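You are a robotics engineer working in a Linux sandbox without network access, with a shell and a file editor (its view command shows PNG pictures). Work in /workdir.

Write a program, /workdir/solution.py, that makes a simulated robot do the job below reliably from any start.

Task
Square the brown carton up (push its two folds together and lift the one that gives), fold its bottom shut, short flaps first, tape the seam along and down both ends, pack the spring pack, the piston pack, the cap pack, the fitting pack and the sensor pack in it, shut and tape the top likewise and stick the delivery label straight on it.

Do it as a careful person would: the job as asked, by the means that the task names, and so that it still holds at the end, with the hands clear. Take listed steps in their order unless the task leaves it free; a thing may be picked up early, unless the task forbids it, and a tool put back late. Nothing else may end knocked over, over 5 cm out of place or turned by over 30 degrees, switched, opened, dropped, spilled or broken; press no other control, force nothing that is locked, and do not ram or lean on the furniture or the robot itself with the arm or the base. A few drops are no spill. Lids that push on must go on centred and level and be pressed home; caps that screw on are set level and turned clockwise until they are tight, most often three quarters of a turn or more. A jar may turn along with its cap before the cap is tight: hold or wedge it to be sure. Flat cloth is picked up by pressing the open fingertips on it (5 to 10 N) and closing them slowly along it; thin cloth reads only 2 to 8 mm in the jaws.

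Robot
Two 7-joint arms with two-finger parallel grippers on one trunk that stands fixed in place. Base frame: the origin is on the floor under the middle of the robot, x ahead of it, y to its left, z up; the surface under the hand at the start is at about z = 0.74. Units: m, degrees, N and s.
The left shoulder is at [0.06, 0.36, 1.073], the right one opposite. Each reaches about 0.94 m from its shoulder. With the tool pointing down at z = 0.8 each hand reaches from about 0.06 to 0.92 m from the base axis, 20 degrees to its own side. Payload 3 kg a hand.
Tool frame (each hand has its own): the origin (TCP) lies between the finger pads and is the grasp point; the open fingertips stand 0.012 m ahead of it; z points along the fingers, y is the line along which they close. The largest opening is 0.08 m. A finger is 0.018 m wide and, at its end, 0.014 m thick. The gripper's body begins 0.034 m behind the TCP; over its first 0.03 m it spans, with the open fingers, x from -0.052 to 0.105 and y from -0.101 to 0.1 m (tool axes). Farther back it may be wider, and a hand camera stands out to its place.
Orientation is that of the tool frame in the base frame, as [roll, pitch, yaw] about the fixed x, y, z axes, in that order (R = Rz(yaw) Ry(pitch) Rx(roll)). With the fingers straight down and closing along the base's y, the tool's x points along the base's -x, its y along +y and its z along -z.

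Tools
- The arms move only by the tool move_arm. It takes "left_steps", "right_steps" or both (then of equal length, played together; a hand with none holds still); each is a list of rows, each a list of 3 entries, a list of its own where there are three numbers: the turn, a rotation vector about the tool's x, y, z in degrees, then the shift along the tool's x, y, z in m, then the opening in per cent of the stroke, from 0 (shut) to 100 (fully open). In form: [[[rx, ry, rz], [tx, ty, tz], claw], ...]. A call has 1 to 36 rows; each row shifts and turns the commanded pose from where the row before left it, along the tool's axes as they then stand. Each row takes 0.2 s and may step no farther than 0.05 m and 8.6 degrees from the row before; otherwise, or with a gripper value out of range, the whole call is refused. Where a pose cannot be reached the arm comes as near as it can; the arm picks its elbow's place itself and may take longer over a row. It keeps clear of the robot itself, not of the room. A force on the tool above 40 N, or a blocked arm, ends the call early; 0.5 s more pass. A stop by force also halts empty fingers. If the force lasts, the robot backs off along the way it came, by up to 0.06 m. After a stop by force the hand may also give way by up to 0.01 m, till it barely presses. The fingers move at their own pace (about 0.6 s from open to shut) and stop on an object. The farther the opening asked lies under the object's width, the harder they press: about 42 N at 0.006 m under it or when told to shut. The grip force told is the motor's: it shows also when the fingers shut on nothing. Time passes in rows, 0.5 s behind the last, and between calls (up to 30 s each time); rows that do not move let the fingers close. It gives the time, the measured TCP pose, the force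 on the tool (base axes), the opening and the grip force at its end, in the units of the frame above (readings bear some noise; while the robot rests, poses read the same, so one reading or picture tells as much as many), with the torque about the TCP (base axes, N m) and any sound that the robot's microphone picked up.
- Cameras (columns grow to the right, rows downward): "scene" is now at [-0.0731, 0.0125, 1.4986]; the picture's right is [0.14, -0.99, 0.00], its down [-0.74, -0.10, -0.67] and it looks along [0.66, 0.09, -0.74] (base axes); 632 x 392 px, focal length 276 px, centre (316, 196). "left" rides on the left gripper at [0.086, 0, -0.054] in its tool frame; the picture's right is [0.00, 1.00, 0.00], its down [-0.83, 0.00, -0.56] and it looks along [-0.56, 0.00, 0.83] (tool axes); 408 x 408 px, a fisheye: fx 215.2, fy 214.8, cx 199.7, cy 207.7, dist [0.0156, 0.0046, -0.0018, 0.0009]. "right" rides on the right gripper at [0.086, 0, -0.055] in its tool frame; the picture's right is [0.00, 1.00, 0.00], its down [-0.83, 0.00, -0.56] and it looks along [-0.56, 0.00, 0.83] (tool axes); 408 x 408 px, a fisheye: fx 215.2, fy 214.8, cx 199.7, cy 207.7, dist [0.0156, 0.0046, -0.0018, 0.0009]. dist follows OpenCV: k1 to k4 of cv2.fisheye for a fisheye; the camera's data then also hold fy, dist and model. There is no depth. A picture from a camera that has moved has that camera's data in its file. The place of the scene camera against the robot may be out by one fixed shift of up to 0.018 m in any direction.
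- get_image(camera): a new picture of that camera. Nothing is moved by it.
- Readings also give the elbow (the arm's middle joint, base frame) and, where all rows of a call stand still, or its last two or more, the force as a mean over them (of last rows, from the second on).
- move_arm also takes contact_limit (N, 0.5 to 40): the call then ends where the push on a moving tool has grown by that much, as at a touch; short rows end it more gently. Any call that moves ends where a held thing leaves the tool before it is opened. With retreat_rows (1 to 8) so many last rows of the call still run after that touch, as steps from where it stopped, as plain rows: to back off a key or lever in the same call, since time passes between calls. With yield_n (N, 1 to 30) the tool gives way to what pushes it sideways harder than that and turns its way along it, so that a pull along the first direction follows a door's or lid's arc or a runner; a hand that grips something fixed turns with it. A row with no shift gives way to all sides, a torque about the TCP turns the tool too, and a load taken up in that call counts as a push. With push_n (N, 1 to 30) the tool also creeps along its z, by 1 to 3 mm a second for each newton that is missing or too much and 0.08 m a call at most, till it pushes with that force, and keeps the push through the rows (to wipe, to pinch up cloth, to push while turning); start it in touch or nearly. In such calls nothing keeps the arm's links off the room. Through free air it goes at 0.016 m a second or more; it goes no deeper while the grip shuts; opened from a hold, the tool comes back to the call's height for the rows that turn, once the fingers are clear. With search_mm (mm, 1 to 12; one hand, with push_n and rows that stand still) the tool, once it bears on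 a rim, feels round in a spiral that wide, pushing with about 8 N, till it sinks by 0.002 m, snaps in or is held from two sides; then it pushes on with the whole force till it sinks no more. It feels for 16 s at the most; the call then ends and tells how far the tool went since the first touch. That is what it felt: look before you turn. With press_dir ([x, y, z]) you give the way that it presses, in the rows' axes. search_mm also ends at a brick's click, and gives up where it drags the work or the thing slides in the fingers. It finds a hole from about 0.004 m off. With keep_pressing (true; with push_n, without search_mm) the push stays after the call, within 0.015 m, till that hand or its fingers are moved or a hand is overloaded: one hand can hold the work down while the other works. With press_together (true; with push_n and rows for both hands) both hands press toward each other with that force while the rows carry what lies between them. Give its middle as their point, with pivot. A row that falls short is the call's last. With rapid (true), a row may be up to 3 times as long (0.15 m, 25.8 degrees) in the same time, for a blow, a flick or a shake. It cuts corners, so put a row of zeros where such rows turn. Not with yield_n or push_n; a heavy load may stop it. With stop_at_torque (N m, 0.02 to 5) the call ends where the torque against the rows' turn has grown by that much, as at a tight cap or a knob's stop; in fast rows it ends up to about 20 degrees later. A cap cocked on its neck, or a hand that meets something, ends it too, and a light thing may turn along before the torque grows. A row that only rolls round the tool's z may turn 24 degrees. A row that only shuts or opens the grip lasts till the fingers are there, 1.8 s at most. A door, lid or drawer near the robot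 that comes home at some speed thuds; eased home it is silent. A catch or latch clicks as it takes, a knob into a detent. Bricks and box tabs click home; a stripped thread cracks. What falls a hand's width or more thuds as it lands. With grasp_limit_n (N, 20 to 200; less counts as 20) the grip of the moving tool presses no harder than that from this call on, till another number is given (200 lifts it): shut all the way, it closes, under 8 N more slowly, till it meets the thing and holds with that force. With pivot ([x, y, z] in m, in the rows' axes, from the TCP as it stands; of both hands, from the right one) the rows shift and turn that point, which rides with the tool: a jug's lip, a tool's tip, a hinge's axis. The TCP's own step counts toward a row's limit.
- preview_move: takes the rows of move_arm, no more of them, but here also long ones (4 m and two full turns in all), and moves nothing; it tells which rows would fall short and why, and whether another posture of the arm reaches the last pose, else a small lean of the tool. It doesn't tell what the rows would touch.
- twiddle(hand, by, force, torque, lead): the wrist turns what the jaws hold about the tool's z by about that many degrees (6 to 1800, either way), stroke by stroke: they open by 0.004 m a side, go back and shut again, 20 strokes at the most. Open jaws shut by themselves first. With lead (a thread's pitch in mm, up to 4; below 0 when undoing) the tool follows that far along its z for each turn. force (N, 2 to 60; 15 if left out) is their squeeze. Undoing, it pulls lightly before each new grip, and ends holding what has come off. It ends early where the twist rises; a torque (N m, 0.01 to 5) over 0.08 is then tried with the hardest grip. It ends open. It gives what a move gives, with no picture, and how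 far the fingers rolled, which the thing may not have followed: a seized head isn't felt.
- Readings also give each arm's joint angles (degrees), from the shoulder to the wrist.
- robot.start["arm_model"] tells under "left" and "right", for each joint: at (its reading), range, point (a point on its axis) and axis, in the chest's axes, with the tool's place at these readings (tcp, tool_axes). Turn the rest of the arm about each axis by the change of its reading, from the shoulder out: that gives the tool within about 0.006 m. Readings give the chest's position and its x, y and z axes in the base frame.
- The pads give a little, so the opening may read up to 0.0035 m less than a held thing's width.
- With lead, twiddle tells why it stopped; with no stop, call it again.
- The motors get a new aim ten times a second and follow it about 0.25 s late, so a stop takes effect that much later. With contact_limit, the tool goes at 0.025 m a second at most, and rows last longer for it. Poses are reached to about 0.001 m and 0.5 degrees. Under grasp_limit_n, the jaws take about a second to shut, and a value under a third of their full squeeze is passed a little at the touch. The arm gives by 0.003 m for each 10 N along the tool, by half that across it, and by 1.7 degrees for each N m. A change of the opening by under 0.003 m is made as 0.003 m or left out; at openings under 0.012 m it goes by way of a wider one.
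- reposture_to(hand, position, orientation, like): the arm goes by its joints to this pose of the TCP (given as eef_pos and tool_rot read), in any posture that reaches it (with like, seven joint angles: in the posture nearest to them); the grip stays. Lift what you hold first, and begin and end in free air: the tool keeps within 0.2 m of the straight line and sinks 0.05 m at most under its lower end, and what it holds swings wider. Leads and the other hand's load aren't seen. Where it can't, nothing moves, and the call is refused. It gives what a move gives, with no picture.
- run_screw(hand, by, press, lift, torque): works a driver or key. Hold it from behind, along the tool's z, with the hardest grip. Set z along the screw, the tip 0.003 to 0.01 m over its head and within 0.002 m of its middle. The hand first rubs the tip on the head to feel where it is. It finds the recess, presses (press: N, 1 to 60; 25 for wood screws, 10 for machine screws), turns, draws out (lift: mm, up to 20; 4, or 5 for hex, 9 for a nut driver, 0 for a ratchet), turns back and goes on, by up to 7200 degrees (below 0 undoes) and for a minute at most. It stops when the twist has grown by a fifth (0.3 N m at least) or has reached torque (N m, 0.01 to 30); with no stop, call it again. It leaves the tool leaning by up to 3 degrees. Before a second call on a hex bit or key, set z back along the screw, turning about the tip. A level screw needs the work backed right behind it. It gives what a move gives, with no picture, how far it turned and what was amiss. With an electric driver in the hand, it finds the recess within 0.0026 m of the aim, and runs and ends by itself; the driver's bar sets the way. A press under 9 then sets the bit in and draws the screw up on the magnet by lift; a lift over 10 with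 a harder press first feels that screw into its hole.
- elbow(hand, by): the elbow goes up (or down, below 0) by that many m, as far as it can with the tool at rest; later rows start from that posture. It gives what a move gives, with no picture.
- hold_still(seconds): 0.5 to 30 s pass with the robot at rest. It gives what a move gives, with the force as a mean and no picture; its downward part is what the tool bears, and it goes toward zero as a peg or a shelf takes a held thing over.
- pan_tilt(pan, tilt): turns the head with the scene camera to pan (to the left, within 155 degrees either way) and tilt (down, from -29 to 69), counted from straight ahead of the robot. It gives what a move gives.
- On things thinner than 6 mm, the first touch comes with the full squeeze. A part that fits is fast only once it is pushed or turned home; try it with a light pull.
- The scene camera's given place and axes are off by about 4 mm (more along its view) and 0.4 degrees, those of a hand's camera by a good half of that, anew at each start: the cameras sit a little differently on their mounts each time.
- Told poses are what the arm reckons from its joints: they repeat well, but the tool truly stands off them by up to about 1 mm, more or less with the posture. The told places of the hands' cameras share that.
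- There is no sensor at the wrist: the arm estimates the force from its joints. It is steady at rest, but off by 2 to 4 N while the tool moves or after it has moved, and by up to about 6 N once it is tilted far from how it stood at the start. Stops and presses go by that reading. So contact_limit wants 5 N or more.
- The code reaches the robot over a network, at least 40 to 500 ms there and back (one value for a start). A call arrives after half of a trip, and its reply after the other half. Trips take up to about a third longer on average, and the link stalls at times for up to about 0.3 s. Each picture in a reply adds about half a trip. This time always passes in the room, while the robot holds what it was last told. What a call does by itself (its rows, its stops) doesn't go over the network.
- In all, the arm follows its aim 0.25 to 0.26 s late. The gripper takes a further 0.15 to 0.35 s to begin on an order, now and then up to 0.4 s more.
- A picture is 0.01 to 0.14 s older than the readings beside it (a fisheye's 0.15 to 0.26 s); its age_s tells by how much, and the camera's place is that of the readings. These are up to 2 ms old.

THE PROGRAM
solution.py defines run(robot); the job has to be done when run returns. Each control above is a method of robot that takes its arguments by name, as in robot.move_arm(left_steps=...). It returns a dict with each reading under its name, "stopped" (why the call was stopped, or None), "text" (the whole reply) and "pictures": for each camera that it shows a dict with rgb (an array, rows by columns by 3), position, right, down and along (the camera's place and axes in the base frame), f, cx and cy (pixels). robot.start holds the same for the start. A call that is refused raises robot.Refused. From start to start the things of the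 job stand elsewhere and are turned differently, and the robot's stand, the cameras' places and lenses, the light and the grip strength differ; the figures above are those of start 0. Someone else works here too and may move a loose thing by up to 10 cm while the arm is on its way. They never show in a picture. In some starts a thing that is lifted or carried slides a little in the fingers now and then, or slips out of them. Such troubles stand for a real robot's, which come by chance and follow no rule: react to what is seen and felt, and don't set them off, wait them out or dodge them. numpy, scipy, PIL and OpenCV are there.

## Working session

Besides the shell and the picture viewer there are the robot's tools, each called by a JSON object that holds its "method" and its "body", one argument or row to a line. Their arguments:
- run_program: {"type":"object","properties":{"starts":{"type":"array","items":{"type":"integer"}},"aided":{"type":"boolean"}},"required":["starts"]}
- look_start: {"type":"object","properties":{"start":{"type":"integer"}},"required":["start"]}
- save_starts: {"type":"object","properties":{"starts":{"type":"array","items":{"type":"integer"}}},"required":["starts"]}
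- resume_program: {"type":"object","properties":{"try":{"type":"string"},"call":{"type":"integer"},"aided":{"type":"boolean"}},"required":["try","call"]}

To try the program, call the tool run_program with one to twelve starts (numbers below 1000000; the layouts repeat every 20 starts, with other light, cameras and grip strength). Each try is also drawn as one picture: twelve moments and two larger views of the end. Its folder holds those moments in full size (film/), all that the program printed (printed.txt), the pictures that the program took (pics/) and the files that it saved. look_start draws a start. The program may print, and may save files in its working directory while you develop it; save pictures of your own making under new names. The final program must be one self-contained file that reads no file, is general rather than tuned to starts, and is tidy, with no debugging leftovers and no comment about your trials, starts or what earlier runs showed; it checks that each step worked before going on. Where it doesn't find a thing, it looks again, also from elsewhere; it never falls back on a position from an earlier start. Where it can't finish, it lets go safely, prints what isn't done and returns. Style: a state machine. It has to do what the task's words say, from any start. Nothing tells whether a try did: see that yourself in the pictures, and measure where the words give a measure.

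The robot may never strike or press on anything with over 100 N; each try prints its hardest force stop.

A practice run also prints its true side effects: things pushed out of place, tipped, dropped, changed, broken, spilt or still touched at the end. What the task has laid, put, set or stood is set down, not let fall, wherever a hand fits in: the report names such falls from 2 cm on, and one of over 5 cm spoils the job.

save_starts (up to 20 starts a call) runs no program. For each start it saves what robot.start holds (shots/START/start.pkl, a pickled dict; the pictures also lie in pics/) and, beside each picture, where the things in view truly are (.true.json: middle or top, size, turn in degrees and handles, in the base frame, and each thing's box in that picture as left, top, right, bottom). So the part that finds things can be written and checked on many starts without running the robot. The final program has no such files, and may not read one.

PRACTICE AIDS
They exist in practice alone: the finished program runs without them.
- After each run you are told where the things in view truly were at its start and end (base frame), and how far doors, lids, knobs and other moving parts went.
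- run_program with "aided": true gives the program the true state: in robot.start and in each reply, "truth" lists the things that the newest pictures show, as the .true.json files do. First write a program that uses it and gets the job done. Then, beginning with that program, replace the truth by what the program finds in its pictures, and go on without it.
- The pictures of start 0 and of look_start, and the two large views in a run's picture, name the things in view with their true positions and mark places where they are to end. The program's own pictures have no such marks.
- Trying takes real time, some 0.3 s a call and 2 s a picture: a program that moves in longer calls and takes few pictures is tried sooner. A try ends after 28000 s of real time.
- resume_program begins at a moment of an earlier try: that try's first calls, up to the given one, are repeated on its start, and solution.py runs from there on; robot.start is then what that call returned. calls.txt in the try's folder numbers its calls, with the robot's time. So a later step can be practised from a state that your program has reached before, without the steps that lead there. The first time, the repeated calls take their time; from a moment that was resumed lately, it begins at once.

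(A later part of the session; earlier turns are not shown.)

```bash
cd /workdir && cat src/00_base.py src/30_arms.py
```

```text
"""Erects a carton, tapes its bottom, packs it, tapes its top and labels it.

The job is a state machine (class Job). Each state looks with the hand cameras,
acts, checks the result and names the next state. Units: m, degrees, N.
"""
import collections
import copy
import functools
import itertools
import math
from typing import NamedTuple

import cv2
import numpy as np
from scipy.spatial.transform import Rotation

# ---------------------------------------------------------------- geometry

X, Y, Z = np.eye(3)
HANDS = ("left", "right")
SIDE = {"left": 1, "right": -1}


def vec(*numbers):
    return np.array(numbers, float)


def unit(v):
    return v / np.linalg.norm(v)


def sin(degrees):
    return math.sin(math.radians(degrees))


def cos(degrees):
    return math.cos(math.radians(degrees))


def wrap(degrees, period=360):
    return (degrees + period / 2) % period - period / 2


def heading(yaw):
    return vec(cos(yaw), sin(yaw), 0)


def turn(axis, degrees):
    return Rotation.from_rotvec(axis * degrees, degrees=True).as_matrix()


def aim(fingers, camera):
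    """Tool axes with the fingers along one direction and the camera toward another."""
    z = unit(fingers)
    x = unit(camera - z * (camera @ z))
    return np.column_stack([x, np.cross(z, x), z])


def leaning(toward, degrees):
    """The direction straight down, leant toward a level direction."""
    return -Z * cos(degrees) + toward * sin(degrees)


def sweep(first, last, step):
    """Evenly spaced values after the first, up to and including the last."""
    return np.linspace(first, last, 1 + max(1, math.ceil(abs(last - first) / step)))[1:]


class Pose(NamedTuple):
    """Where a tool is to be; an opening of None leaves the jaws as they are."""
    at: np.ndarray
    axes: np.ndarray
    opening: float = None

    def shifted(self, by):
        return self._replace(at=self.at + by)

    def backed(self, by):
        return self.shifted(-by * self.axes[:, 2])

    def at_height(self, z):
        return self.shifted((z - self.at[2]) * Z)

    def opened(self, opening):
        return self._replace(opening=opening)


def placing(tool_point, at, axes, opening=None):
    """The pose that brings a point of the tool to a place."""
    return Pose(at - axes @ tool_point, axes, opening)


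class Spot(NamedTuple):
    """Where a thing stands on the table and which way its long axis points."""
    x: float
    y: float
    yaw: float

    @property
    def along(self):
        return heading(self.yaw)

    @property
    def left(self):
        return heading(self.yaw + 90)

    def point(self, along=0.0, left=0.0, height=0.0):
        return vec(self.x, self.y, TABLE + height) + along * self.along + left * self.left

    def local(self, points):
        return (points - self.point()) @ np.column_stack([self.along, self.left, Z])

    def shifted(self, by):
        return Spot(self.x + by[0], self.y + by[1], self.yaw)

    def distance(self, other):
        return math.hypot(self.x - other.x, self.y - other.y)


class Block(NamedTuple):
    """An upright box, given by its ranges in the axes of a spot."""
    spot: Spot
    along: tuple
    left: tuple
    height: tuple

    def faces(self):
        corners = np.array([self.spot.point(*c) for c in itertools.product(self.along, self.left, self.height)])
        return corners[[[0, 1, 3, 2], [4, 5, 7, 6], [0, 1, 5, 4], [2, 3, 7, 6], [0, 2, 6, 4], [1, 3, 7, 5]]]

    def rim(self, height=None):
        """Points all round the block's top."""
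        top = self.faces()[5]
        points = np.vstack([np.linspace(a, b, 2 + int(np.linalg.norm(b - a) / 0.01))
                            for a, b in zip(top, np.roll(top, 1, 0))])
        return points if height is None else points * vec(1, 1, 0) + (TABLE + height) * Z

    def clearance(self, points):
        """Distance of the nearest point from the room that the block and its shadow take up."""
        low = vec(self.along[0], self.left[0], -1)
        high = vec(self.along[1], self.left[1], self.height[1])
        local = self.spot.local(points)
        return np.maximum(low - local, local - high).max(-1).min()

    def gap(self, other):
        """Distance between the footprints of two blocks."""
        return min(self.clearance(other.rim(0)), other.clearance(self.rim(0)))


def span(size):
    return -size / 2, size / 2


# ------------------------------------------------- measures of the things

TABLE = 0.74
CARD = 0.0035
LENGTH, WIDTH, WALL, FLAP = 0.24, 0.16, 0.101, 0.08
SLEEVE = WALL + 2 * FLAP
HINGE = {True: 0.1035, False: 0.182}    # upper long creases over the table: upright or bottom up
SHORT_DROP = 0.004                      # the short flaps' creases lie this much lower
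FLAT, FLAT_SKEW = (0.401, SLEEVE, 0.008), 2
FEEDER = (0.118, 0.12, 0.075)
LABEL_PANEL, LABEL_WIDTH = 0.038, 0.076
FEEDER_EDGE = -0.033                    # the edge that the label overhangs, from the label's middle


class Pack(NamedTuple):
    """A pack's measures as it lies, its spot if that is known, and the height of what it lies on."""
    name: str
    length: float
    width: float
    height: float
    colour: tuple
    spot: Spot = None
    floor: float = 0.0

    @property
    def top(self):
        return self.floor + self.height

    def at(self, spot):
        return self._replace(spot=spot)

    def shifted(self, by):
        return self.at(self.spot.shifted(by))

    def block(self):
        return Block(self.spot, span(self.length), span(self.width), (self.floor, self.top))

    def ways_to_lie(self):
        a, b, c = sorted(self[1:4], reverse=True)
        return [Pack(self.name, *size, *self[4:]) for size in ((a, b, c), (a, c, b), (b, c, a))]


# Colours are (warmth, greenness): log ratios of the channels, counted from the table's.
CARD_COLOUR, RED, WHITE = (0.335, 0.02), (0.75, -0.48), (-0.14, -0.02)
PACKS = (Pack("spring pack", 0.060, 0.045, 0.032, (1.2, 0.45)),
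         Pack("piston pack", 0.070, 0.050, 0.030, (-0.85, -0.04)),
         Pack("cap pack", 0.090, 0.046, 0.042, WHITE),
         Pack("fitting pack", 0.055, 0.042, 0.030, (-0.45, 0.42)),
         Pack("sensor pack", 0.050, 0.040, 0.036, (1.2, -0.02)))


# Ranges in the tool's axes: body, cable block, camera and its bracket, flange, wrist.
HAND_PARTS = (((-0.019, 0.019), (-0.101, 0.101), (-0.1, -0.034)),
              ((-0.052, -0.028), (-0.017, 0.017), (-0.078, -0.042)),
              ((0.078, 0.107), (-0.014, 0.014), (-0.077, -0.047)),
              ((0.02, 0.08), (-0.008, 0.008), (-0.09, -0.07)),
              ((-0.04, 0.04), (-0.04, 0.04), (-0.16, -0.105)),
              ((-0.047, 0.047), (-0.047, 0.047), (-0.26, -0.16)))


def finger_parts(opening):
    return [part for s in (1, -1) for part in (
        ((-0.009, 0.009), (s * opening / 2, s * (opening / 2 + 0.014)), (-0.02, 0.0125)),
        ((-0.01, 0.01), (s * opening / 2, s * (opening / 2 + 0.026)), (-0.04, -0.012)))]


def hand_faces(pose, parts):
    faces = np.vstack([Block(Spot(0, 0, 0), *part).faces() for part in parts]) - TABLE * Z
    return faces @ pose.axes.T + pose.at


def flat_block(spot):
    """The flat carton; its spot points from the bottom flaps to the top flaps."""
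    return Block(spot, span(FLAT[1]), span(FLAT[0]), (0, FLAT[2]))


def feeder_block(label):
    """The feeder under a label, whose spot points from its free end to its far end."""
    return Block(label, (FEEDER_EDGE, FEEDER_EDGE + FEEDER[0]), span(FEEDER[1]), (0, FEEDER[2]))


def label_block(spot, height):
    return Block(spot, span(3 * LABEL_PANEL), span(LABEL_WIDTH), (height - 0.0005, height))


def leaflet_blocks(foot, right, left):
    """The leaflet leans back from its foot; steps stand in for its slope."""
    return [Block(Spot(foot, 0, 0), (0.37 * low, 0.2), (right, left), (0, low + 0.03)) for low in np.arange(0, 0.26, 0.03)]


def gun_blocks(spot):
    """Handle, roll and head of the lying tape gun; its spot points from handle to head."""
    return (Block(spot, (-0.1535, -0.022), (-0.027, -0.005), (0.014, 0.044)),
            Block(spot, (-0.016, 0.09), (-0.043, 0.063), (0, 0.058)),
            Block(spot, (0.09, 0.155), (-0.063, -0.015), (0, 0.058)))


def gun_faces(spot):
    """The gun's red parts: its handle and the hub of its roll."""
    ring = [spot.point(0.037 + 0.03 * cos(a), 0.01 + 0.03 * sin(a), 0.057) for a in range(0, 360, 30)]
    hub = [[ring[i], ring[i + 1], ring[10 - i], ring[11 - i]] for i in range(5)]
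    return np.vstack([gun_blocks(spot)[0].faces(), hub])


def lying_faces(spot, skew):
    """The open sleeve on its front wall, the side walls at the skew angle to it."""
    rise = -spot.left * WIDTH * cos(skew) + Z * (WIDTH * sin(skew) + CARD)
    low = [spot.point(0, s * (LENGTH / 2 + CARD), 0.001) for s in (1, -1)]
    corners = [low[0], low[1], low[1] + rise, low[0] + rise]
    half = spot.along * SLEEVE / 2
    return np.array([[a - half, a + half, b + half, b - half] for a, b in zip(corners, corners[1:] + corners[:1])])


class Standing(NamedTuple):
    """The standing carton; flap angles count from vertical (0) inward to shut (90)."""
    spot: Spot
    upright: bool
    skew: float = 90.0
    left: float = 0.0
    right: float = 0.0
    near: float = 0.0
    far: float = 0.0

    def is_splayed(self):
        return max(self.left, self.right) < -25

    def faces(self):
        spot = self.spot
        across = (WIDTH / 2 + CARD) * (spot.along * cos(self.skew) + spot.left * sin(self.skew))
        half = (LENGTH / 2 + CARD) * spot.along
        corners = [spot.point() + a * half + b * across for a, b in ((-1, 1), (1, 1), (1, -1), (-1, -1))]
        faces = [corners] if self.upright else []
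        for k, angle in enumerate((self.left, self.far, self.right, self.near)):
            a, b = corners[k], corners[(k + 1) % 4]
            edge = unit(b - a)
            crease = Z * (HINGE[self.upright] + CARD * max(0, sin(angle)) - SHORT_DROP * (k % 2))
            flap = FLAP * (Z * cos(angle) + vec(edge[1], -edge[0], 0) * sin(angle))
            first, last = a + crease + CARD * edge, b + crease - CARD * edge
            faces += [[a, b, b + crease, a + crease], [first, last, last + flap, first + flap]]
        return np.array(faces)


def on_end_faces(spot):
    """The carton on an end wall, halfway turned over, its taped bottom to the far side."""
    return Block(spot, (-0.115, 0.07), span(WIDTH + 2 * CARD), (0, LENGTH + 2 * CARD)).faces()


def bounds(spot, faces):
    """The block, in the axes of a spot, that holds all the faces."""
    local = spot.local(faces.reshape(-1, 3))
    return Block(spot, *zip(local.min(0), local.max(0)))


# ------------------------------------------------------------------ motion

TWIST_MIDDLE = {"left": -45, "right": 45}


def swing_twist(hand, axes):
    """Splits an orientation into the lean of the fingers and the wrist's turn within its range."""
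    axis = np.cross(-Z, axes[:, 2])
    size = np.linalg.norm(axis)
    swing = axis / max(size, 1e-9) * math.degrees(math.atan2(size, -axes[2, 2]))
    camera = turn(swing, -1) @ axes[:, 0]
    twist = math.degrees(math.atan2(-camera[1], -camera[0]))
    return np.append(swing, TWIST_MIDDLE[hand] + wrap(twist - TWIST_MIDDLE[hand]))


def between(hand, first, last, count):
    """Even steps from one pose to another that never wind the wrist past its range."""
    places = np.linspace(first.at, last.at, count + 1)[1:]
    angles = np.linspace(swing_twist(hand, first.axes), swing_twist(hand, last.axes), count + 1)[1:]
    opening = first.opening if last.opening is None else last.opening
    return [Pose(at, turn(a[:3], 1) @ turn(Z, a[3]) @ DOWN, opening) for at, a in zip(places, angles)]


def steps_needed(hand, first, last, step):
    change = swing_twist(hand, last.axes) - swing_twist(hand, first.axes)
    turning = np.linalg.norm(change[:3]) + abs(change[3])
    return max(1, math.ceil(np.linalg.norm(last.at - first.at) / step), math.ceil(turning / 8.4))


def row(first, last):
    """The row of move_arm that leads from one pose to the next."""
    return [Rotation.from_matrix(first.axes.T @ last.axes).as_rotvec(degrees=True).tolist(),
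            ((last.at - first.at) @ first.axes).tolist(), float(np.clip(100 * last.opening / OPEN, 0, 100))]


def deviation(first, last):
    turned = Rotation.from_matrix(first.axes.T @ last.axes).magnitude()
    return np.linalg.norm(first.at - last.at), math.degrees(turned)


class Trouble(Exception):
    """A step did not go as it should."""


class Arms:
    """Leads the hands through poses and keeps track of where they were last told to be."""

    def __init__(self, robot):
        self.robot, self.reading = robot, robot.start
        self.aims = {hand: self.pose(hand) for hand in HANDS}
        self.easy_posture = {hand: self.reading[f"{hand}_joint angles"] for hand in HANDS}
        self.casts = {}
        self.lost_hold = False
        self.heard = ""                     # during the last move

    def pose(self, hand):
        axes = Rotation.from_euler("xyz", self.reading[f"{hand}_tool_rot"], degrees=True).as_matrix()
        return Pose(vec(*self.reading[f"{hand}_eef_pos"]), axes, self.reading[f"{hand}_opening"])

    def force(self, hand):
        return vec(*self.reading[f"{hand}_ft_force"])

    def opening(self, hand):
        return self.reading[f"{hand}_opening"]

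    def resync(self, hand):
        self.aims[hand] = self.pose(hand).opened(self.aims[hand].opening)

    def move(self, ways, step=0.045, **options):
        """Plays equally long lists of poses, given by hand. True if a contact limit ended it."""
        hands, stations = list(ways), list(zip(*ways.values()))
        self.heard = ""
        while stations:
            steps = [tuple(self.aims[hand] for hand in hands)]
            for station in stations:
                legs = list(zip(hands, steps[-1], station))
                count = max(steps_needed(*leg, step * 1.01) for leg in legs)
                steps += zip(*(between(*leg, count) for leg in legs))
            if self.play(dict(zip(hands, zip(*steps[:37]))), options):
                return True
            stations = steps[37:]
        return False

    def lead(self, hand, *poses, **options):
        return self.move({hand: poses}, **options)

    def lead_both(self, way, **options):
        """Plays the poses that a function gives for the left (1) and the right (-1) side."""
        return self.move({hand: way(SIDE[hand]) for hand in HANDS}, **options)

    def play(self, ways, options):
        rows = {f"{hand}_steps": [row(*leg) for leg in zip(way, way[1:])] for hand, way in ways.items()}
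        self.aims.update({hand: way[-1] for hand, way in ways.items()})
        self.reading = self.robot.move_arm(**rows, **options)
        self.heard += self.reading.get("heard", "")
        stop = self.reading["stopped"]
        self.lost_hold = "left the tool" in (stop or "")
        short = [hand for hand in ways if any(f"{hand} hand out of reach" in key for key in self.reading)]
        misses = {hand: deviation(self.aims[hand], self.pose(hand)) for hand in HANDS}
        for hand, (shift, turned) in misses.items():
            strayed = np.linalg.norm(self.force(hand)) < 4 + 1000 * max(0, shift - 0.004) and (shift > 0.003 or turned > 2.5)
            if stop or hand in short or strayed:
                self.resync(hand)
        if stop and ("contact_limit" not in options or self.lost_hold):
            raise Trouble(stop)
        if not stop and any(misses[hand][0] > 0.02 or misses[hand][1] > 8 for hand in ways):
            raise Trouble("a hand did not get to its pose")
        return bool(stop)

    def bear_down(self, hand, force):
        """Lowers a hand in small steps till it presses with about that force."""
        for _ in range(6):
            lack = force - self.force(hand)[2]
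            if lack < 2:
                return
            self.lead(hand, *[self.aims[hand].shifted(-min(lack / 3500, 0.003) * Z)] * 3)
        raise Trouble("the hand found nothing to bear down on")

    def wait(self, seconds):
        self.reading = self.robot.hold_still(seconds=seconds)

    def jaws(self, hands, opening, force=200):
        """Opens or shuts the jaws and waits till they are there or hold something."""
        for _ in range(3):
            self.move({hand: [self.aims[hand].opened(opening)] * 3 for hand in hands}, grasp_limit_n=force)
            if all(abs(self.opening(hand) - opening) < 0.002 and opening > 0
                   or self.reading[f"{hand}_gripper_force"] > 12 for hand in hands):
                return

    def grip(self, hands, size, tolerance, force=200):
        self.jaws(hands, 0.0, force)
        if any(abs(self.opening(hand) - size) > tolerance for hand in hands):
            raise Trouble("the jaws did not close on what they were to hold")

    def reposture(self, hand, like):
        """Moves the elbow, but not the hand, till the joints stand most like the given ones."""
        try:
            self.reading = self.robot.reposture_to(hand=hand, position=self.reading[f"{hand}_eef_pos"],
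                                                   orientation=self.reading[f"{hand}_tool_rot"], like=list(like))
        except self.robot.Refused:
            self.reading = self.robot.elbow(hand=hand, by=0.15)
        self.resync(hand)

    def ease(self, hand):
        """Brings an arm whose joints have drifted back to a plain, elbow-up posture."""
        joints = self.reading[f"{hand}_joint angles"]
        if abs(joints[2]) > 50 or abs(joints[4]) > 100 or joints[5] < 5:
            self.reposture(hand, self.easy_posture[hand])

    def swing_out(self):
        """Swings the right elbow out, so that the left hand has room under that forearm."""
        joints = self.reading["right_joint angles"]
        self.reposture("right", (joints[0] + joints[2] - 60, 45, 65, joints[3], -35, joints[5], joints[6] + 20))

    def look(self, *hands):
        """A view from each of the hands, in which the other hand is masked as well."""
        self.move({hand: [self.aims[hand]] for hand in hands})
        views = []
        for hand in hands:
            self.resync(hand)
            view = View(self.robot.get_image(camera=hand)["pictures"][hand], self.pose(hand))
            view.hide(hand_faces(self.pose(HANDS[1 - HANDS.index(hand)]), HAND_PARTS))
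            if hand not in self.casts:
                self.casts[hand] = view.table_cast()
            views.append(view.balance(self.casts[hand]))
        return views
```

```bash
cd /workdir && cat src/20_poses.py src/40_scene.py
```

```text
# ------------------------------------------------------------- hand poses
#
# "box" is the spot of the standing carton, "upright" tells whether its top is up, and a side
# is 1 (left) or -1 (right). "wall" is the spot of the wall that the lying carton rests on.

TIP, HALF_FINGER = 0.0125, 0.009        # fingertip ahead of the TCP, half a finger's width
OPEN = 0.08
GRASP_DEPTH, PACKING_TILT = 0.003, 22   # tilted so, the hand's camera clears the box's wall
DOWN = aim(-Z, -X)
GUN_TILT = 17                           # the gun's handle then rests against the camera
GUN_GRIP = (-0.037, -0.016, 0.027)      # on the handle, in the lying gun's axes
ROLLER = vec(-0.1795, -0.034, -0.002)   # from the grip, in the axes of a hand square to the gun


def watching(target, azimuth, lean=30, distance=0.3):
    """An open hand that points at a target from a compass direction, its camera on the low side."""
    return Pose(target, aim(leaning(-heading(azimuth), lean), heading(azimuth)), OPEN).backed(distance)


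def park_pose(box, side):
    return watching(box.point(0, 0, 0.11), box.yaw + side * 130, 25, 0.32)


def end_views(box, upright):
    """From these the right hand sees the near and the far end of the seam."""
    return (watching(box.point(-0.1, 0, HINGE[upright]), box.yaw - 160, 15, 0.18),
            watching(box.point(0.135, 0, HINGE[upright]), box.yaw - 25, 10, 0.13))


def aside_pose(side):
    return Pose(vec(0.5, 0.38 * side - 0.12, 1.1), DOWN, OPEN)


def flat_press(flat, rise):
    return Pose(flat.point(0, 0, FLAT[2] + rise), aim(-Z, -flat.along), OPEN).backed(TIP)


def wall_spot(flat):
    return flat.shifted(flat.left * WIDTH / 2)


def flat_spot(wall):
    return wall.shifted(-wall.left * WIDTH / 2)


def ridge(wall, skew):
    """The fold that rises as the carton opens."""
    return wall.point(0, -LENGTH / 2 - WIDTH * cos(skew) - CARD * sin(skew), 2 * CARD + WIDTH * sin(skew))


def fold_stop(wall, skew, standoff=0.0):
    """Fingers against the fold that stays down; they yield as the wall beside them rises."""
    room = max(0.0, 0.036 - 0.055 * cos(skew) / sin(skew))
    at = wall.point(0, LENGTH / 2 + 0.001 + CARD * sin(skew) + room + standoff, 0.0015)
    return placing(vec(-HALF_FINGER, 0, 0.012), at, aim(-Z, wall.left), 0.045)


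def fold_push(wall, skew, depth):
    """Fingers that push the rising fold toward the other and lift it by friction."""
    at = ridge(wall, skew) + wall.left * depth - 0.009 * Z
    return placing(vec(-HALF_FINGER, 0, 0.012), at, aim(-Z, -wall.left), 0.045)


def fold_nest(wall, skew, push, gap, roll=15):
    """One finger behind the raised fold, the other over the upper wall."""
    depth = OPEN * sin(roll) - gap
    out = max(-(depth - CARD * (1 + cos(skew))) * sin(roll) / cos(roll), -depth * cos(skew) / sin(skew))
    at = ridge(wall, skew) + wall.left * (push - out) - depth * Z
    return placing(vec(0, -OPEN / 2, TIP), at, aim(leaning(wall.left, roll), -wall.along), OPEN)


def hoist_pose(wall, skew):
    """Jaws over the near edge of the lying sleeve's upper flap."""
    at = wall.point(0.022 - SLEEVE / 2, -WIDTH * cos(skew), WIDTH * sin(skew) + 1.5 * CARD)
    return Pose(at, aim(wall.along, wall.left), 0.045)


def hanging_pose(box, skew):
    """The same grip once the sleeve hangs from that flap, now its left one."""
    at = box.point(WIDTH / 2 * cos(skew), WIDTH / 2 * sin(skew) + CARD / 2, SLEEVE - 0.022)
    return Pose(at, aim(-Z, -box.along))


def pinch_pose(box, upright, side, angle=0.0, skew=90.0, lift=0.0):
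    """Jaws over the edge of a long flap; the two hands are staggered to clear each other."""
    crease = box.point(side * (0.034 + WIDTH / 2 * cos(skew)), side * WIDTH / 2 * sin(skew), HINGE[upright] + lift)
    up = Z * cos(angle) - side * box.left * sin(angle)
    face = side * box.left * cos(angle) + Z * sin(angle)
    return Pose(crease + 0.06 * up + CARD / 2 * face, aim(-up, -box.along))


def flap_pose(crease, inward, angle, axes, radius, standoff):
    """Open fingertips on the outer face of a flap."""
    face = -inward * cos(angle) + Z * sin(angle)
    tips = crease + radius * (inward * sin(angle) + Z * cos(angle))
    tips = tips + (CARD + standoff + HALF_FINGER * abs(axes[:, 0] @ face)) * face
    return Pose(tips, axes, OPEN).backed(TIP)


def short_flap_pose(box, upright, end, angle, rise=0.0):
    """Both fingertips on the edge of the near (-1) or the far (1) short flap."""
    radius = np.interp(angle, [40, 90], [FLAP, FLAP - 0.008])
    edge = box.point(end * (LENGTH / 2 - radius * sin(angle) + CARD / 2 * cos(angle)), 0,
                     HINGE[upright] - SHORT_DROP + FLAP * cos(angle) + CARD * sin(angle) + rise)
    return Pose(edge, aim(-Z, -box.along), OPEN).backed(TIP)


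def long_flap_pose(box, upright, side, angle, standoff=0.0):
    inward = -side * box.left
    crease = box.point(-side * 0.045, side * WIDTH / 2, HINGE[upright])
    return flap_pose(crease, inward, angle, aim(leaning(inward, 47), box.left), 0.048, standoff)


def short_flaps_hold(box, upright, rise):
    """The shut fingers between the short flaps, the edge of the hand's body on both."""
    edge = box.point(0, -0.022, HINGE[upright] + rise)
    return placing(vec(-0.019, 0, -0.034), edge, aim(leaning(box.left, 45), box.left), 0.0)


def hug_pose(box, upright, side, gap):
    """The sides of the open fingertips against the upper edge of a long wall."""
    at = box.point(0, side * (WIDTH / 2 + CARD + gap), HINGE[upright] - 0.009)
    return placing(vec(-HALF_FINGER, 0, TIP), at, aim(-Z, side * box.left), OPEN)


def seam_hold(box, upright, rise):
    """One fingertip on each long flap, at the near end."""
    at = box.point(-0.078, 0, HINGE[upright] + CARD + rise)
    opening = np.interp(rise, [0.012, 0.055], [0.055, OPEN])
    return placing(vec(HALF_FINGER, 0, TIP), at, aim(leaning(box.along, 20), -box.along), opening)


def edge_hold(box, upright, rise):
    """Both fingertips on the shut left flap, clear of the seam."""
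    crease = box.point(0.02, WIDTH / 2, HINGE[upright])
    return flap_pose(crease, -box.left, 90, aim(leaning(-box.left, 35), box.left), 0.025, rise)


def gun_grasp(gun):
    return Pose(gun.point(*GUN_GRIP), aim(-Z, -gun.along) @ turn(Y, -GUN_TILT))


def gun_axes(box, lean):
    """The axes of a hand square to the gun, whose head points down and leans to the far end."""
    head = leaning(box.along, lean)
    return np.column_stack([-head, np.cross(box.left, -head), box.left])


def roller_pose(box, upright, along, rise, lean, roller=ROLLER):
    """The gun with its roller's axis so far along the seam and so high over the shut flaps."""
    axes = gun_axes(box, lean)
    return Pose(box.point(along, 0, HINGE[upright] + CARD + rise) - axes @ roller, axes @ turn(Y, -GUN_TILT))


def squeeze_pose(middle, box, side, roll, gap):
    """Open fingertips on a long wall; roll turns the camera from up (0) over near (-90) to down."""
    tilt = np.interp(roll, [-180, -90, -30, 0], [-8, 0, 0, 10])
    axes = aim(-side * box.left, Z * cos(roll) + box.along * sin(roll)) @ turn(Y, -tilt)
    reach = TIP * cos(tilt) + HALF_FINGER * abs(sin(tilt))
    return Pose(middle + side * box.left * (WIDTH / 2 + CARD + gap + reach), axes, OPEN)


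def gripped_size(pack, turned):
    return pack.length if turned % 180 else pack.width


def pack_grasp(pack, turned, tilt):
    """Jaws on a pack's upper edge; turned by 0 or 180 they take it across its width."""
    camera = heading(pack.spot.yaw + turned)
    return Pose(pack.spot.point(0, 0, pack.height - GRASP_DEPTH), aim(leaning(camera, tilt), camera),
                min(OPEN, gripped_size(pack, turned) + 0.018))


def drag_pose(pack, azimuth, camera, roll):
    """One open fingertip on a pack's top; the other one hangs beside it, clear of the table."""
    roll = min(roll, math.degrees(math.asin((pack.height - 0.008) / 0.091)))
    axes = aim(leaning(heading(azimuth), roll), heading(azimuth + camera))
    return placing(vec(0, math.copysign(OPEN / 2, axes[2, 1]), TIP), pack.spot.point(0, 0, pack.height), axes, OPEN)


def packing_pitch(along):
    """To get to the near end of the box, the fingers have to point there."""
    return np.interp(along, [-0.042, -0.029, -0.015], [28, 18, 0])


def packing_pose(box, pack, along, left, floor):
    """A held pack just over a floor in the box."""
    pitch = packing_pitch(along)
    axes = turn(box.left, pitch) @ aim(leaning(-box.left, PACKING_TILT), -box.left)
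    rise = 0.003 + (pack.height - GRASP_DEPTH) * cos(pitch) + pack.width / 2 * sin(pitch)
    return Pose(box.point(along, left, floor + rise), axes)


def landed(box, pack, along, left, floor):
    """How the pack lies once it is let go there."""
    x, y, _ = box.point(along - np.interp(packing_pitch(along), [0, 18], [0, 0.012]), left)
    return pack._replace(spot=Spot(x, y, box.yaw + 90), floor=floor)


def inspecting_pose(box):
    return Pose(box.point(0, 0.03, 0.25), aim(leaning(-box.left, PACKING_TILT), -box.left), OPEN)


def label_jaw(label, height, forward, up, slope, opening):
    """The lower fingertip at a place counted from the label's first fold; the fingers slope down."""
    axes = aim(leaning(label.along, 90 - slope), label.left)
    at = label.point(forward - LABEL_PANEL / 2, 0, height + up)
    return placing(vec(0, math.copysign(opening / 2, -axes[2, 1]), TIP), at, axes, opening)


def label_press(label, height, along):
    """Two fingertips side by side on the label, the hand leaning over its far end."""
    return placing(vec(HALF_FINGER, 0, TIP), label.point(along, 0, height),
                   aim(leaning(-label.along, 38), label.along), 0.03)


# ---------------------------------------------------------------- planning

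SHOULDER = {hand: vec(0.06, 0.36 * SIDE[hand], 1.073) for hand in HANDS}
WRIST, ARM_REACH = 0.207, 0.795         # wrist behind the TCP, and its reach from the shoulder
PUSHES = (((-0.031, 0.02), (-0.042, 0.007)), ((0.012, 0.007), (-0.029, 0.007)),
          ((0.015, 0.012), (0.0, 0.012), (0.016, 0.012), (0.016, 0.0035)))     # the first packs' ways, as (along, floor)


@functools.lru_cache
def hand_points(opening):
    """Points along the edges of all parts of a hand, in the tool's axes."""
    faces = hand_faces(Pose(vec(0, 0, 0), np.eye(3)), list(HAND_PARTS) + finger_parts(opening)).reshape(-1, 6, 4, 3)
    edges = [np.linspace(a, b, 2 + int(np.linalg.norm(b - a) / 0.02))
             for face in faces[:, :4].reshape(-1, 4, 3) for a, b in zip(face, np.roll(face, 1, 0))]
    return np.unique(np.vstack(edges).round(4), axis=0)


def clearance(points, blocks):
    return min((block.clearance(points) for block in blocks), default=1.0)


def hand_clearance(pose, blocks):
    opening = OPEN if pose.opening is None else round(pose.opening, 3)
    return clearance(hand_points(opening) @ pose.axes.T + pose.at, blocks)


def stretch_margin(hand, pose):
    """How far the wrist stays inside the arm's reach."""
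    return ARM_REACH - np.linalg.norm(pose.backed(WRIST).at - SHOULDER[hand])


def reach_margin(hand, pose):
    """Likewise, but none if the wrist would have to turn too far."""
    wrist = pose.backed(WRIST).at - SHOULDER[hand]
    twist = swing_twist(hand, pose.axes)[3] - math.degrees(math.atan2(wrist[1], wrist[0]))
    return stretch_margin(hand, pose) if abs(twist - TWIST_MIDDLE[hand]) < 155 else -1.0


def safest(options, margins, cost, enough):
    """Of the options whose margins all suffice the cheapest, else the one that lacks least."""
    best, best_margin = None, -math.inf
    for option in sorted(options, key=cost):
        margin = enough
        for value in margins(option):
            margin = min(margin, value)
            if margin <= best_margin:
                break
        else:
            best, best_margin = option, margin
            if margin >= enough:
                break
    return best, best_margin


def spots(xs, ys, yaws):
    return [Spot(*values) for values in itertools.product(xs, ys, yaws)]


def spots_between(first, last, count):
    return [Spot(*values) for values in np.linspace(first, last, count + 1)[1:]]


def packing_way(box, pack, packed):
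    """Where a held pack goes among the packed ones, as (along, left, floor) in turn; or None.

    The hand only fits in near the middle, so the first three packs push each other
    toward the near end, and the last two go on top of them.
    """
    def margins(station):
        lying = landed(box, pack, *station)
        yield WALL - 2 * CARD - lying.top
        yield hand_clearance(packing_pose(box, pack, *station).opened(pack.width + 0.009), [other.block() for other in packed])
        yield min((other.block().gap(lying.block()) for other in packed if other.top > lying.floor + 0.004), default=1.0)
        if lying.floor > 2 * CARD:
            yield max(-other.block().clearance(lying.spot.point()[None]) - 0.012 for other in packed if other.top == lying.floor)

    def cost(station):
        lying = landed(box, pack, *station)
        return lying.floor + min((other.spot.distance(lying.spot) for other in packed if other.top == lying.floor), default=0.0)
    if len(packed) < len(PUSHES):
        way = [(along, -0.012, floor) for along, floor in PUSHES[len(packed)]]
        if min(margins((*way[0][:2], 2 * CARD))) > -0.006:
            return way
    floors = [2 * CARD] + [other.top for other in packed]
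    options = itertools.product(np.arange(-0.042, 0.016, 0.003), (-0.012, -0.02, -0.03, -0.004), floors)
    station, margin = safest(options, margins, cost, -0.003)
    return [station] if margin > -0.006 else None


class Scene:
    """Where the things on the table were last seen, and where there is room to work."""

    def __init__(self):
        self.area = self.leaflet = self.gun = self.label = None
        self.packs = {pack.name: pack for pack in PACKS}    # those not yet packed, in their order
        self.upset = set()                                  # those that may lie on another face
        self.carton = None                                  # its spot and its faces
        self.opening = self.work = self.taping = None       # where the carton is to be for each task

    def survey(self, views):
        """Finds all things and plans the work; True if they are all there."""
        area = table_area(views)
        self.leaflet, flat = find_leaflet(views, area), find_flat(views)
        if not self.leaflet or not flat:
            return False
        self.area = area * (GROUND_X[:, None] < self.leaflet[0])
        self.carton = flat, flat_block(flat).faces()
        self.gun = find_gun(views, self.gun)
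        self.label = find_label(views, self.area, self.label)
        if not self.gun or not self.label or len(self.find_packs(views, self.packs)) < len(self.packs):
            return False
        self.opening, self.work, self.taping = self.opening_spot(), self.work_spot(), self.taping_spot()
        return True

    def find_packs(self, views, names):
        """Looks for the named packs on the table and returns the names of those it finds."""
        views = [copy.copy(view) for view in views]

        def hide(*solids):
            for view, faces in itertools.product(views, solids):
                view.hide(faces)
        hide(*(block.faces() for block in (*gun_blocks(self.gun), *self.feeder_blocks())))
        if bounds(*self.carton).height[1] > 2 * FLAT[2]:
            hide(self.carton[1])
        found = []
        for name in sorted(names, key=lambda n: self.packs[n].colour == WHITE):
            pack = self.packs[name]
            if pack.colour == WHITE:
                hide(*(other.block().faces() for other in self.packs.values() if other.spot and other != pack))
            pack = find_pack(views, pack.ways_to_lie() if name in self.upset else [pack], self.area)
            if pack and self.table_margin(pack.spot.point()[None]) > 0:
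                self.packs[name] = pack
                found.append(name)
        return found

    def table_margin(self, points):
        """How far the points stay inside the table's usable part."""
        inside = cv2.distanceTransform(self.area.astype(np.uint8), cv2.DIST_L2, 3) * CELL
        cells = (points[:, 1::-1] - (GROUND_Y[0], GROUND_X[0])) / CELL
        return sample(inside, cells).min()

    def feeder_blocks(self):
        return [feeder_block(self.label), label_block(self.label, FEEDER[2])]

    def fixtures(self):
        """What has to stay in its place."""
        return self.feeder_blocks() + list(gun_blocks(self.gun)) + leaflet_blocks(*self.leaflet)

    def obstacles(self, but=None):
        packs = [pack.block() for pack in self.packs.values() if pack.spot and pack.name != but]
        return packs + [bounds(*self.carton)] + self.fixtures()

    def opening_spot(self):
        """Where the flat carton has room to be opened."""
        fixtures, now = self.fixtures(), self.carton[0]

        def margins(flat):
            wall = wall_spot(flat)
            yield self.table_margin(wall.point()[None]) - 0.07
            yield reach_margin("left", fold_stop(wall, 2))
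            for pose in (fold_nest(wall, 10, -0.015, 0.006), fold_stop(wall, 88, 0.01), fold_push(wall, 2, -0.008)):
                yield hand_clearance(pose, fixtures) + 0.004
            yield clearance(flat_block(flat).rim(0), fixtures)
            yield clearance(edge_points(lying_faces(wall, 122)).reshape(-1, 3), fixtures)
        options = spots(np.arange(0.56, 0.72, 0.01), np.arange(-0.36, -0.04, 0.005), (0, -8, 8))
        return safest(options, margins, lambda s: abs(s.x - 0.59) + abs(s.y - now.y) + 0.003 * abs(s.yaw), 0.015)[0]

    def work_spot(self):
        """Where the standing carton is folded, turned over and packed."""
        fixtures = self.fixtures()

        def margins(box):
            yield self.table_margin(box.point()[None]) - 0.085
            yield stretch_margin("left", packing_pose(box, PACKS[0], -0.042, -0.015, 0.007)) - 0.02
            for side in (1, -1):
                for pose in (squeeze_pose(box.point(0.045, 0, 0.092), box, side, 0, 0.015),
                             squeeze_pose(box.point(-0.045, 0, 0.165), box, side, -180, 0.015),
                             squeeze_pose(box.point(0.05, 0, 0.168), box, side, -90, 0.015),
                             long_flap_pose(box, True, side, -42, 0.02), short_flap_pose(box, True, side, 0)):
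                    yield hand_clearance(pose, fixtures) + 0.005
            yield clearance(Standing(box, True, left=-45, right=-45).faces().reshape(-1, 3), fixtures) - 0.02
        options = spots(np.arange(0.55, 0.67, 0.01), np.arange(-0.3, -0.04, 0.01), (0,))
        return safest(options, margins, lambda s: s.distance(Spot(0.58, -0.18, 0)), 0.01)[0]

    def taping_spot(self):
        """Where the gun gets at both ends; the nearer the robot, the more the box has to turn."""
        fixtures = self.fixtures()

        def margins(box):
            yield self.table_margin(box.point(-0.078)[None]) - 0.01
            yield clearance(Standing(box, True, 90, 90, 90, 90, 90).faces().reshape(-1, 3), fixtures) - 0.03
            far = roller_pose(box, True, 0.145, -0.055, 8)
            yield stretch_margin("right", far)
            yield hand_clearance(far, leaflet_blocks(*self.leaflet)) + 0.005
            yield clearance(box.point(0.245, 0, 0.145)[None], fixtures) + 0.005
        options = [Spot(x, y, np.interp(x, [0.53, 0.65], [28, 16]))
                   for x in np.arange(0.53, 0.66, 0.01) for y in np.arange(-0.26, -0.1, 0.01)]
        return safest(options, margins, lambda s: s.distance(Spot(0.6, -0.2, 0)), 0.015)[0]

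    def work_zones(self):
        """The room that the carton and the hands at work on it will take up, the open box's last."""
        way = [flat_block(spot) for spot in spots_between(self.carton[0], self.opening, 3)]
        return way + [Block(self.opening, (-0.135, 0.135), (-0.25, 0.255), (0, 0.001)),
                      Block(self.taping, (-0.17, 0.19), span(0.23), (0, 0.001)),
                      Block(self.work, (-0.17, 0.19), span(0.28), (0, 0.2))]

    def grasp(self, pack, blocks, for_packing):
        """The best way to take a pack, as (turn, tilt), or None."""
        def margins(option):
            pose = pack_grasp(pack, *option)
            yield reach_margin("left", pose)
            yield hand_clearance(pose, blocks)

        def cost(option):
            twist = swing_twist("left", pack_grasp(pack, *option).axes)[3]
            return abs(option[1] - 10) + 30 * (option[0] % 180 > 0) + abs(twist) / 10
        turns = (0, 180) if for_packing or pack.length > 0.065 else (0, 90, 180, 270)
        tilts = (PACKING_TILT,) if for_packing else (0, PACKING_TILT, 40, -20)
        option, margin = safest(itertools.product(turns, tilts), margins, cost, 0.008)
        return option if margin > 0.003 else None

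    def packable(self, pack, box_zone, moved=None):
        """Whether the pack can be taken when its turn comes, maybe with another one moved."""
        packs = {**self.packs, **({moved.name: moved} if moved else {})}
        later = list(packs.values())[list(packs).index(pack.name) + 1:]
        return bool(self.grasp(pack, [other.block() for other in later] + [box_zone] + self.fixtures(), True))

    def in_the_way(self, pack, zones):
        return any(zone.gap(pack.block()) < 0 for zone in zones) or not self.packable(pack, zones[-1])

    def staged(self, pack, grasp, zones):
        """The pack at a place outside the zones from which it can be packed, or None."""
        now, blocks = pack.spot, self.obstacles(pack.name)
        ready = [other for other in self.packs.values() if other != pack and not self.in_the_way(other, zones)]

        def margins(moved):
            block, pose = moved.block(), pack_grasp(moved, *grasp)
            yield reach_margin("left", pose)
            yield hand_clearance(pose, blocks)
            yield min(zone.gap(block) for zone in zones[-4:])
            yield min(other.gap(block) for other in blocks + zones[:-4]) - 0.015
            yield self.table_margin(block.rim()) - 0.01
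            for other in [moved] + ready:
                yield 1.0 if self.packable(other, zones[-1], moved) else -1.0
        places = [s for s in spots(np.arange(0.38, 0.86, 0.02), np.arange(-0.05, 0.5, 0.02), (0,))
                  if clearance(s.point()[None], zones + blocks) > 0.03 and self.table_margin(s.point()[None]) > 0.035]
        options = [pack.at(s._replace(yaw=now.yaw + turned)) for s in places for turned in range(-180, 180, 45)]
        moved, margin = safest(options, margins, lambda p: p.spot.distance(now) + abs(p.spot.yaw - now.yaw) / 1500, 0.008)
        return moved if margin > 0.003 else None

    def drag(self, pack):
        """The hand, the pose and the shift that draw a hemmed-in pack into the open, or None."""
        blocks = self.obstacles(pack.name)

        def has_room(shift):
            block, halfway = pack.shifted(shift).block(), pack.shifted(shift / 2).block()
            return (self.table_margin(block.rim()) > 0.01 and min(other.gap(block) for other in blocks) > -0.003
                    and min(other.gap(halfway) for other in blocks if other.height[0] < 0.05) > -0.008)

        def margins(option):
            hand, pose, shift = option
            for share in (0, 1, 0.5):
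                yield reach_margin(hand, pose.shifted(share * shift)) + 0.004
                yield hand_clearance(pose.shifted(share * shift), blocks)
        costs = {}
        for shift in (length * heading(way) for length in (0.035, 0.06, 0.09, 0.12) for way in range(60, 301, 20)):
            if has_room(shift):
                freed = self.grasp(pack.shifted(shift), blocks, False)
                if freed or shift[0] < -0.03:
                    costs[tuple(shift)] = shift[0] + 1.2 * np.linalg.norm(shift) + (not freed)
        touches = [(hand, drag_pose(pack, *angles)) for hand in HANDS
                   for angles in itertools.product(range(0, 360, 20), (90, -90), (10, 17))]
        options = [(hand, pose, vec(*shift)) for hand, pose in touches
                   if min(margins((hand, pose, vec(0, 0, 0)))) > 0.002 for shift in costs]
        option, margin = safest(options, margins, lambda o: costs[tuple(o[2])], 0.008)
        return option if margin > 0.002 else None

    def route(self, hand, start, goal, load=0.0):
        """Up, across over all that stands on the table, and down; a load hangs so far below."""
        blocks = self.obstacles()
        for height in np.arange(min(start.at[2], goal.at[2], 1.16), 1.17, 0.02):
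            way = [pose.at_height(max(height, pose.at[2])) for pose in (start, goal)]
            poses = between(hand, *way, 16)
            below = np.array([p.at + 0.05 * heading(a) - load * Z for p in poses for a in range(0, 360, 45)])
            if min(hand_clearance(p, blocks) for p in poses) > 0.015 and (not load or clearance(below, blocks) > 0.01):
                break
        return way + [goal]
```

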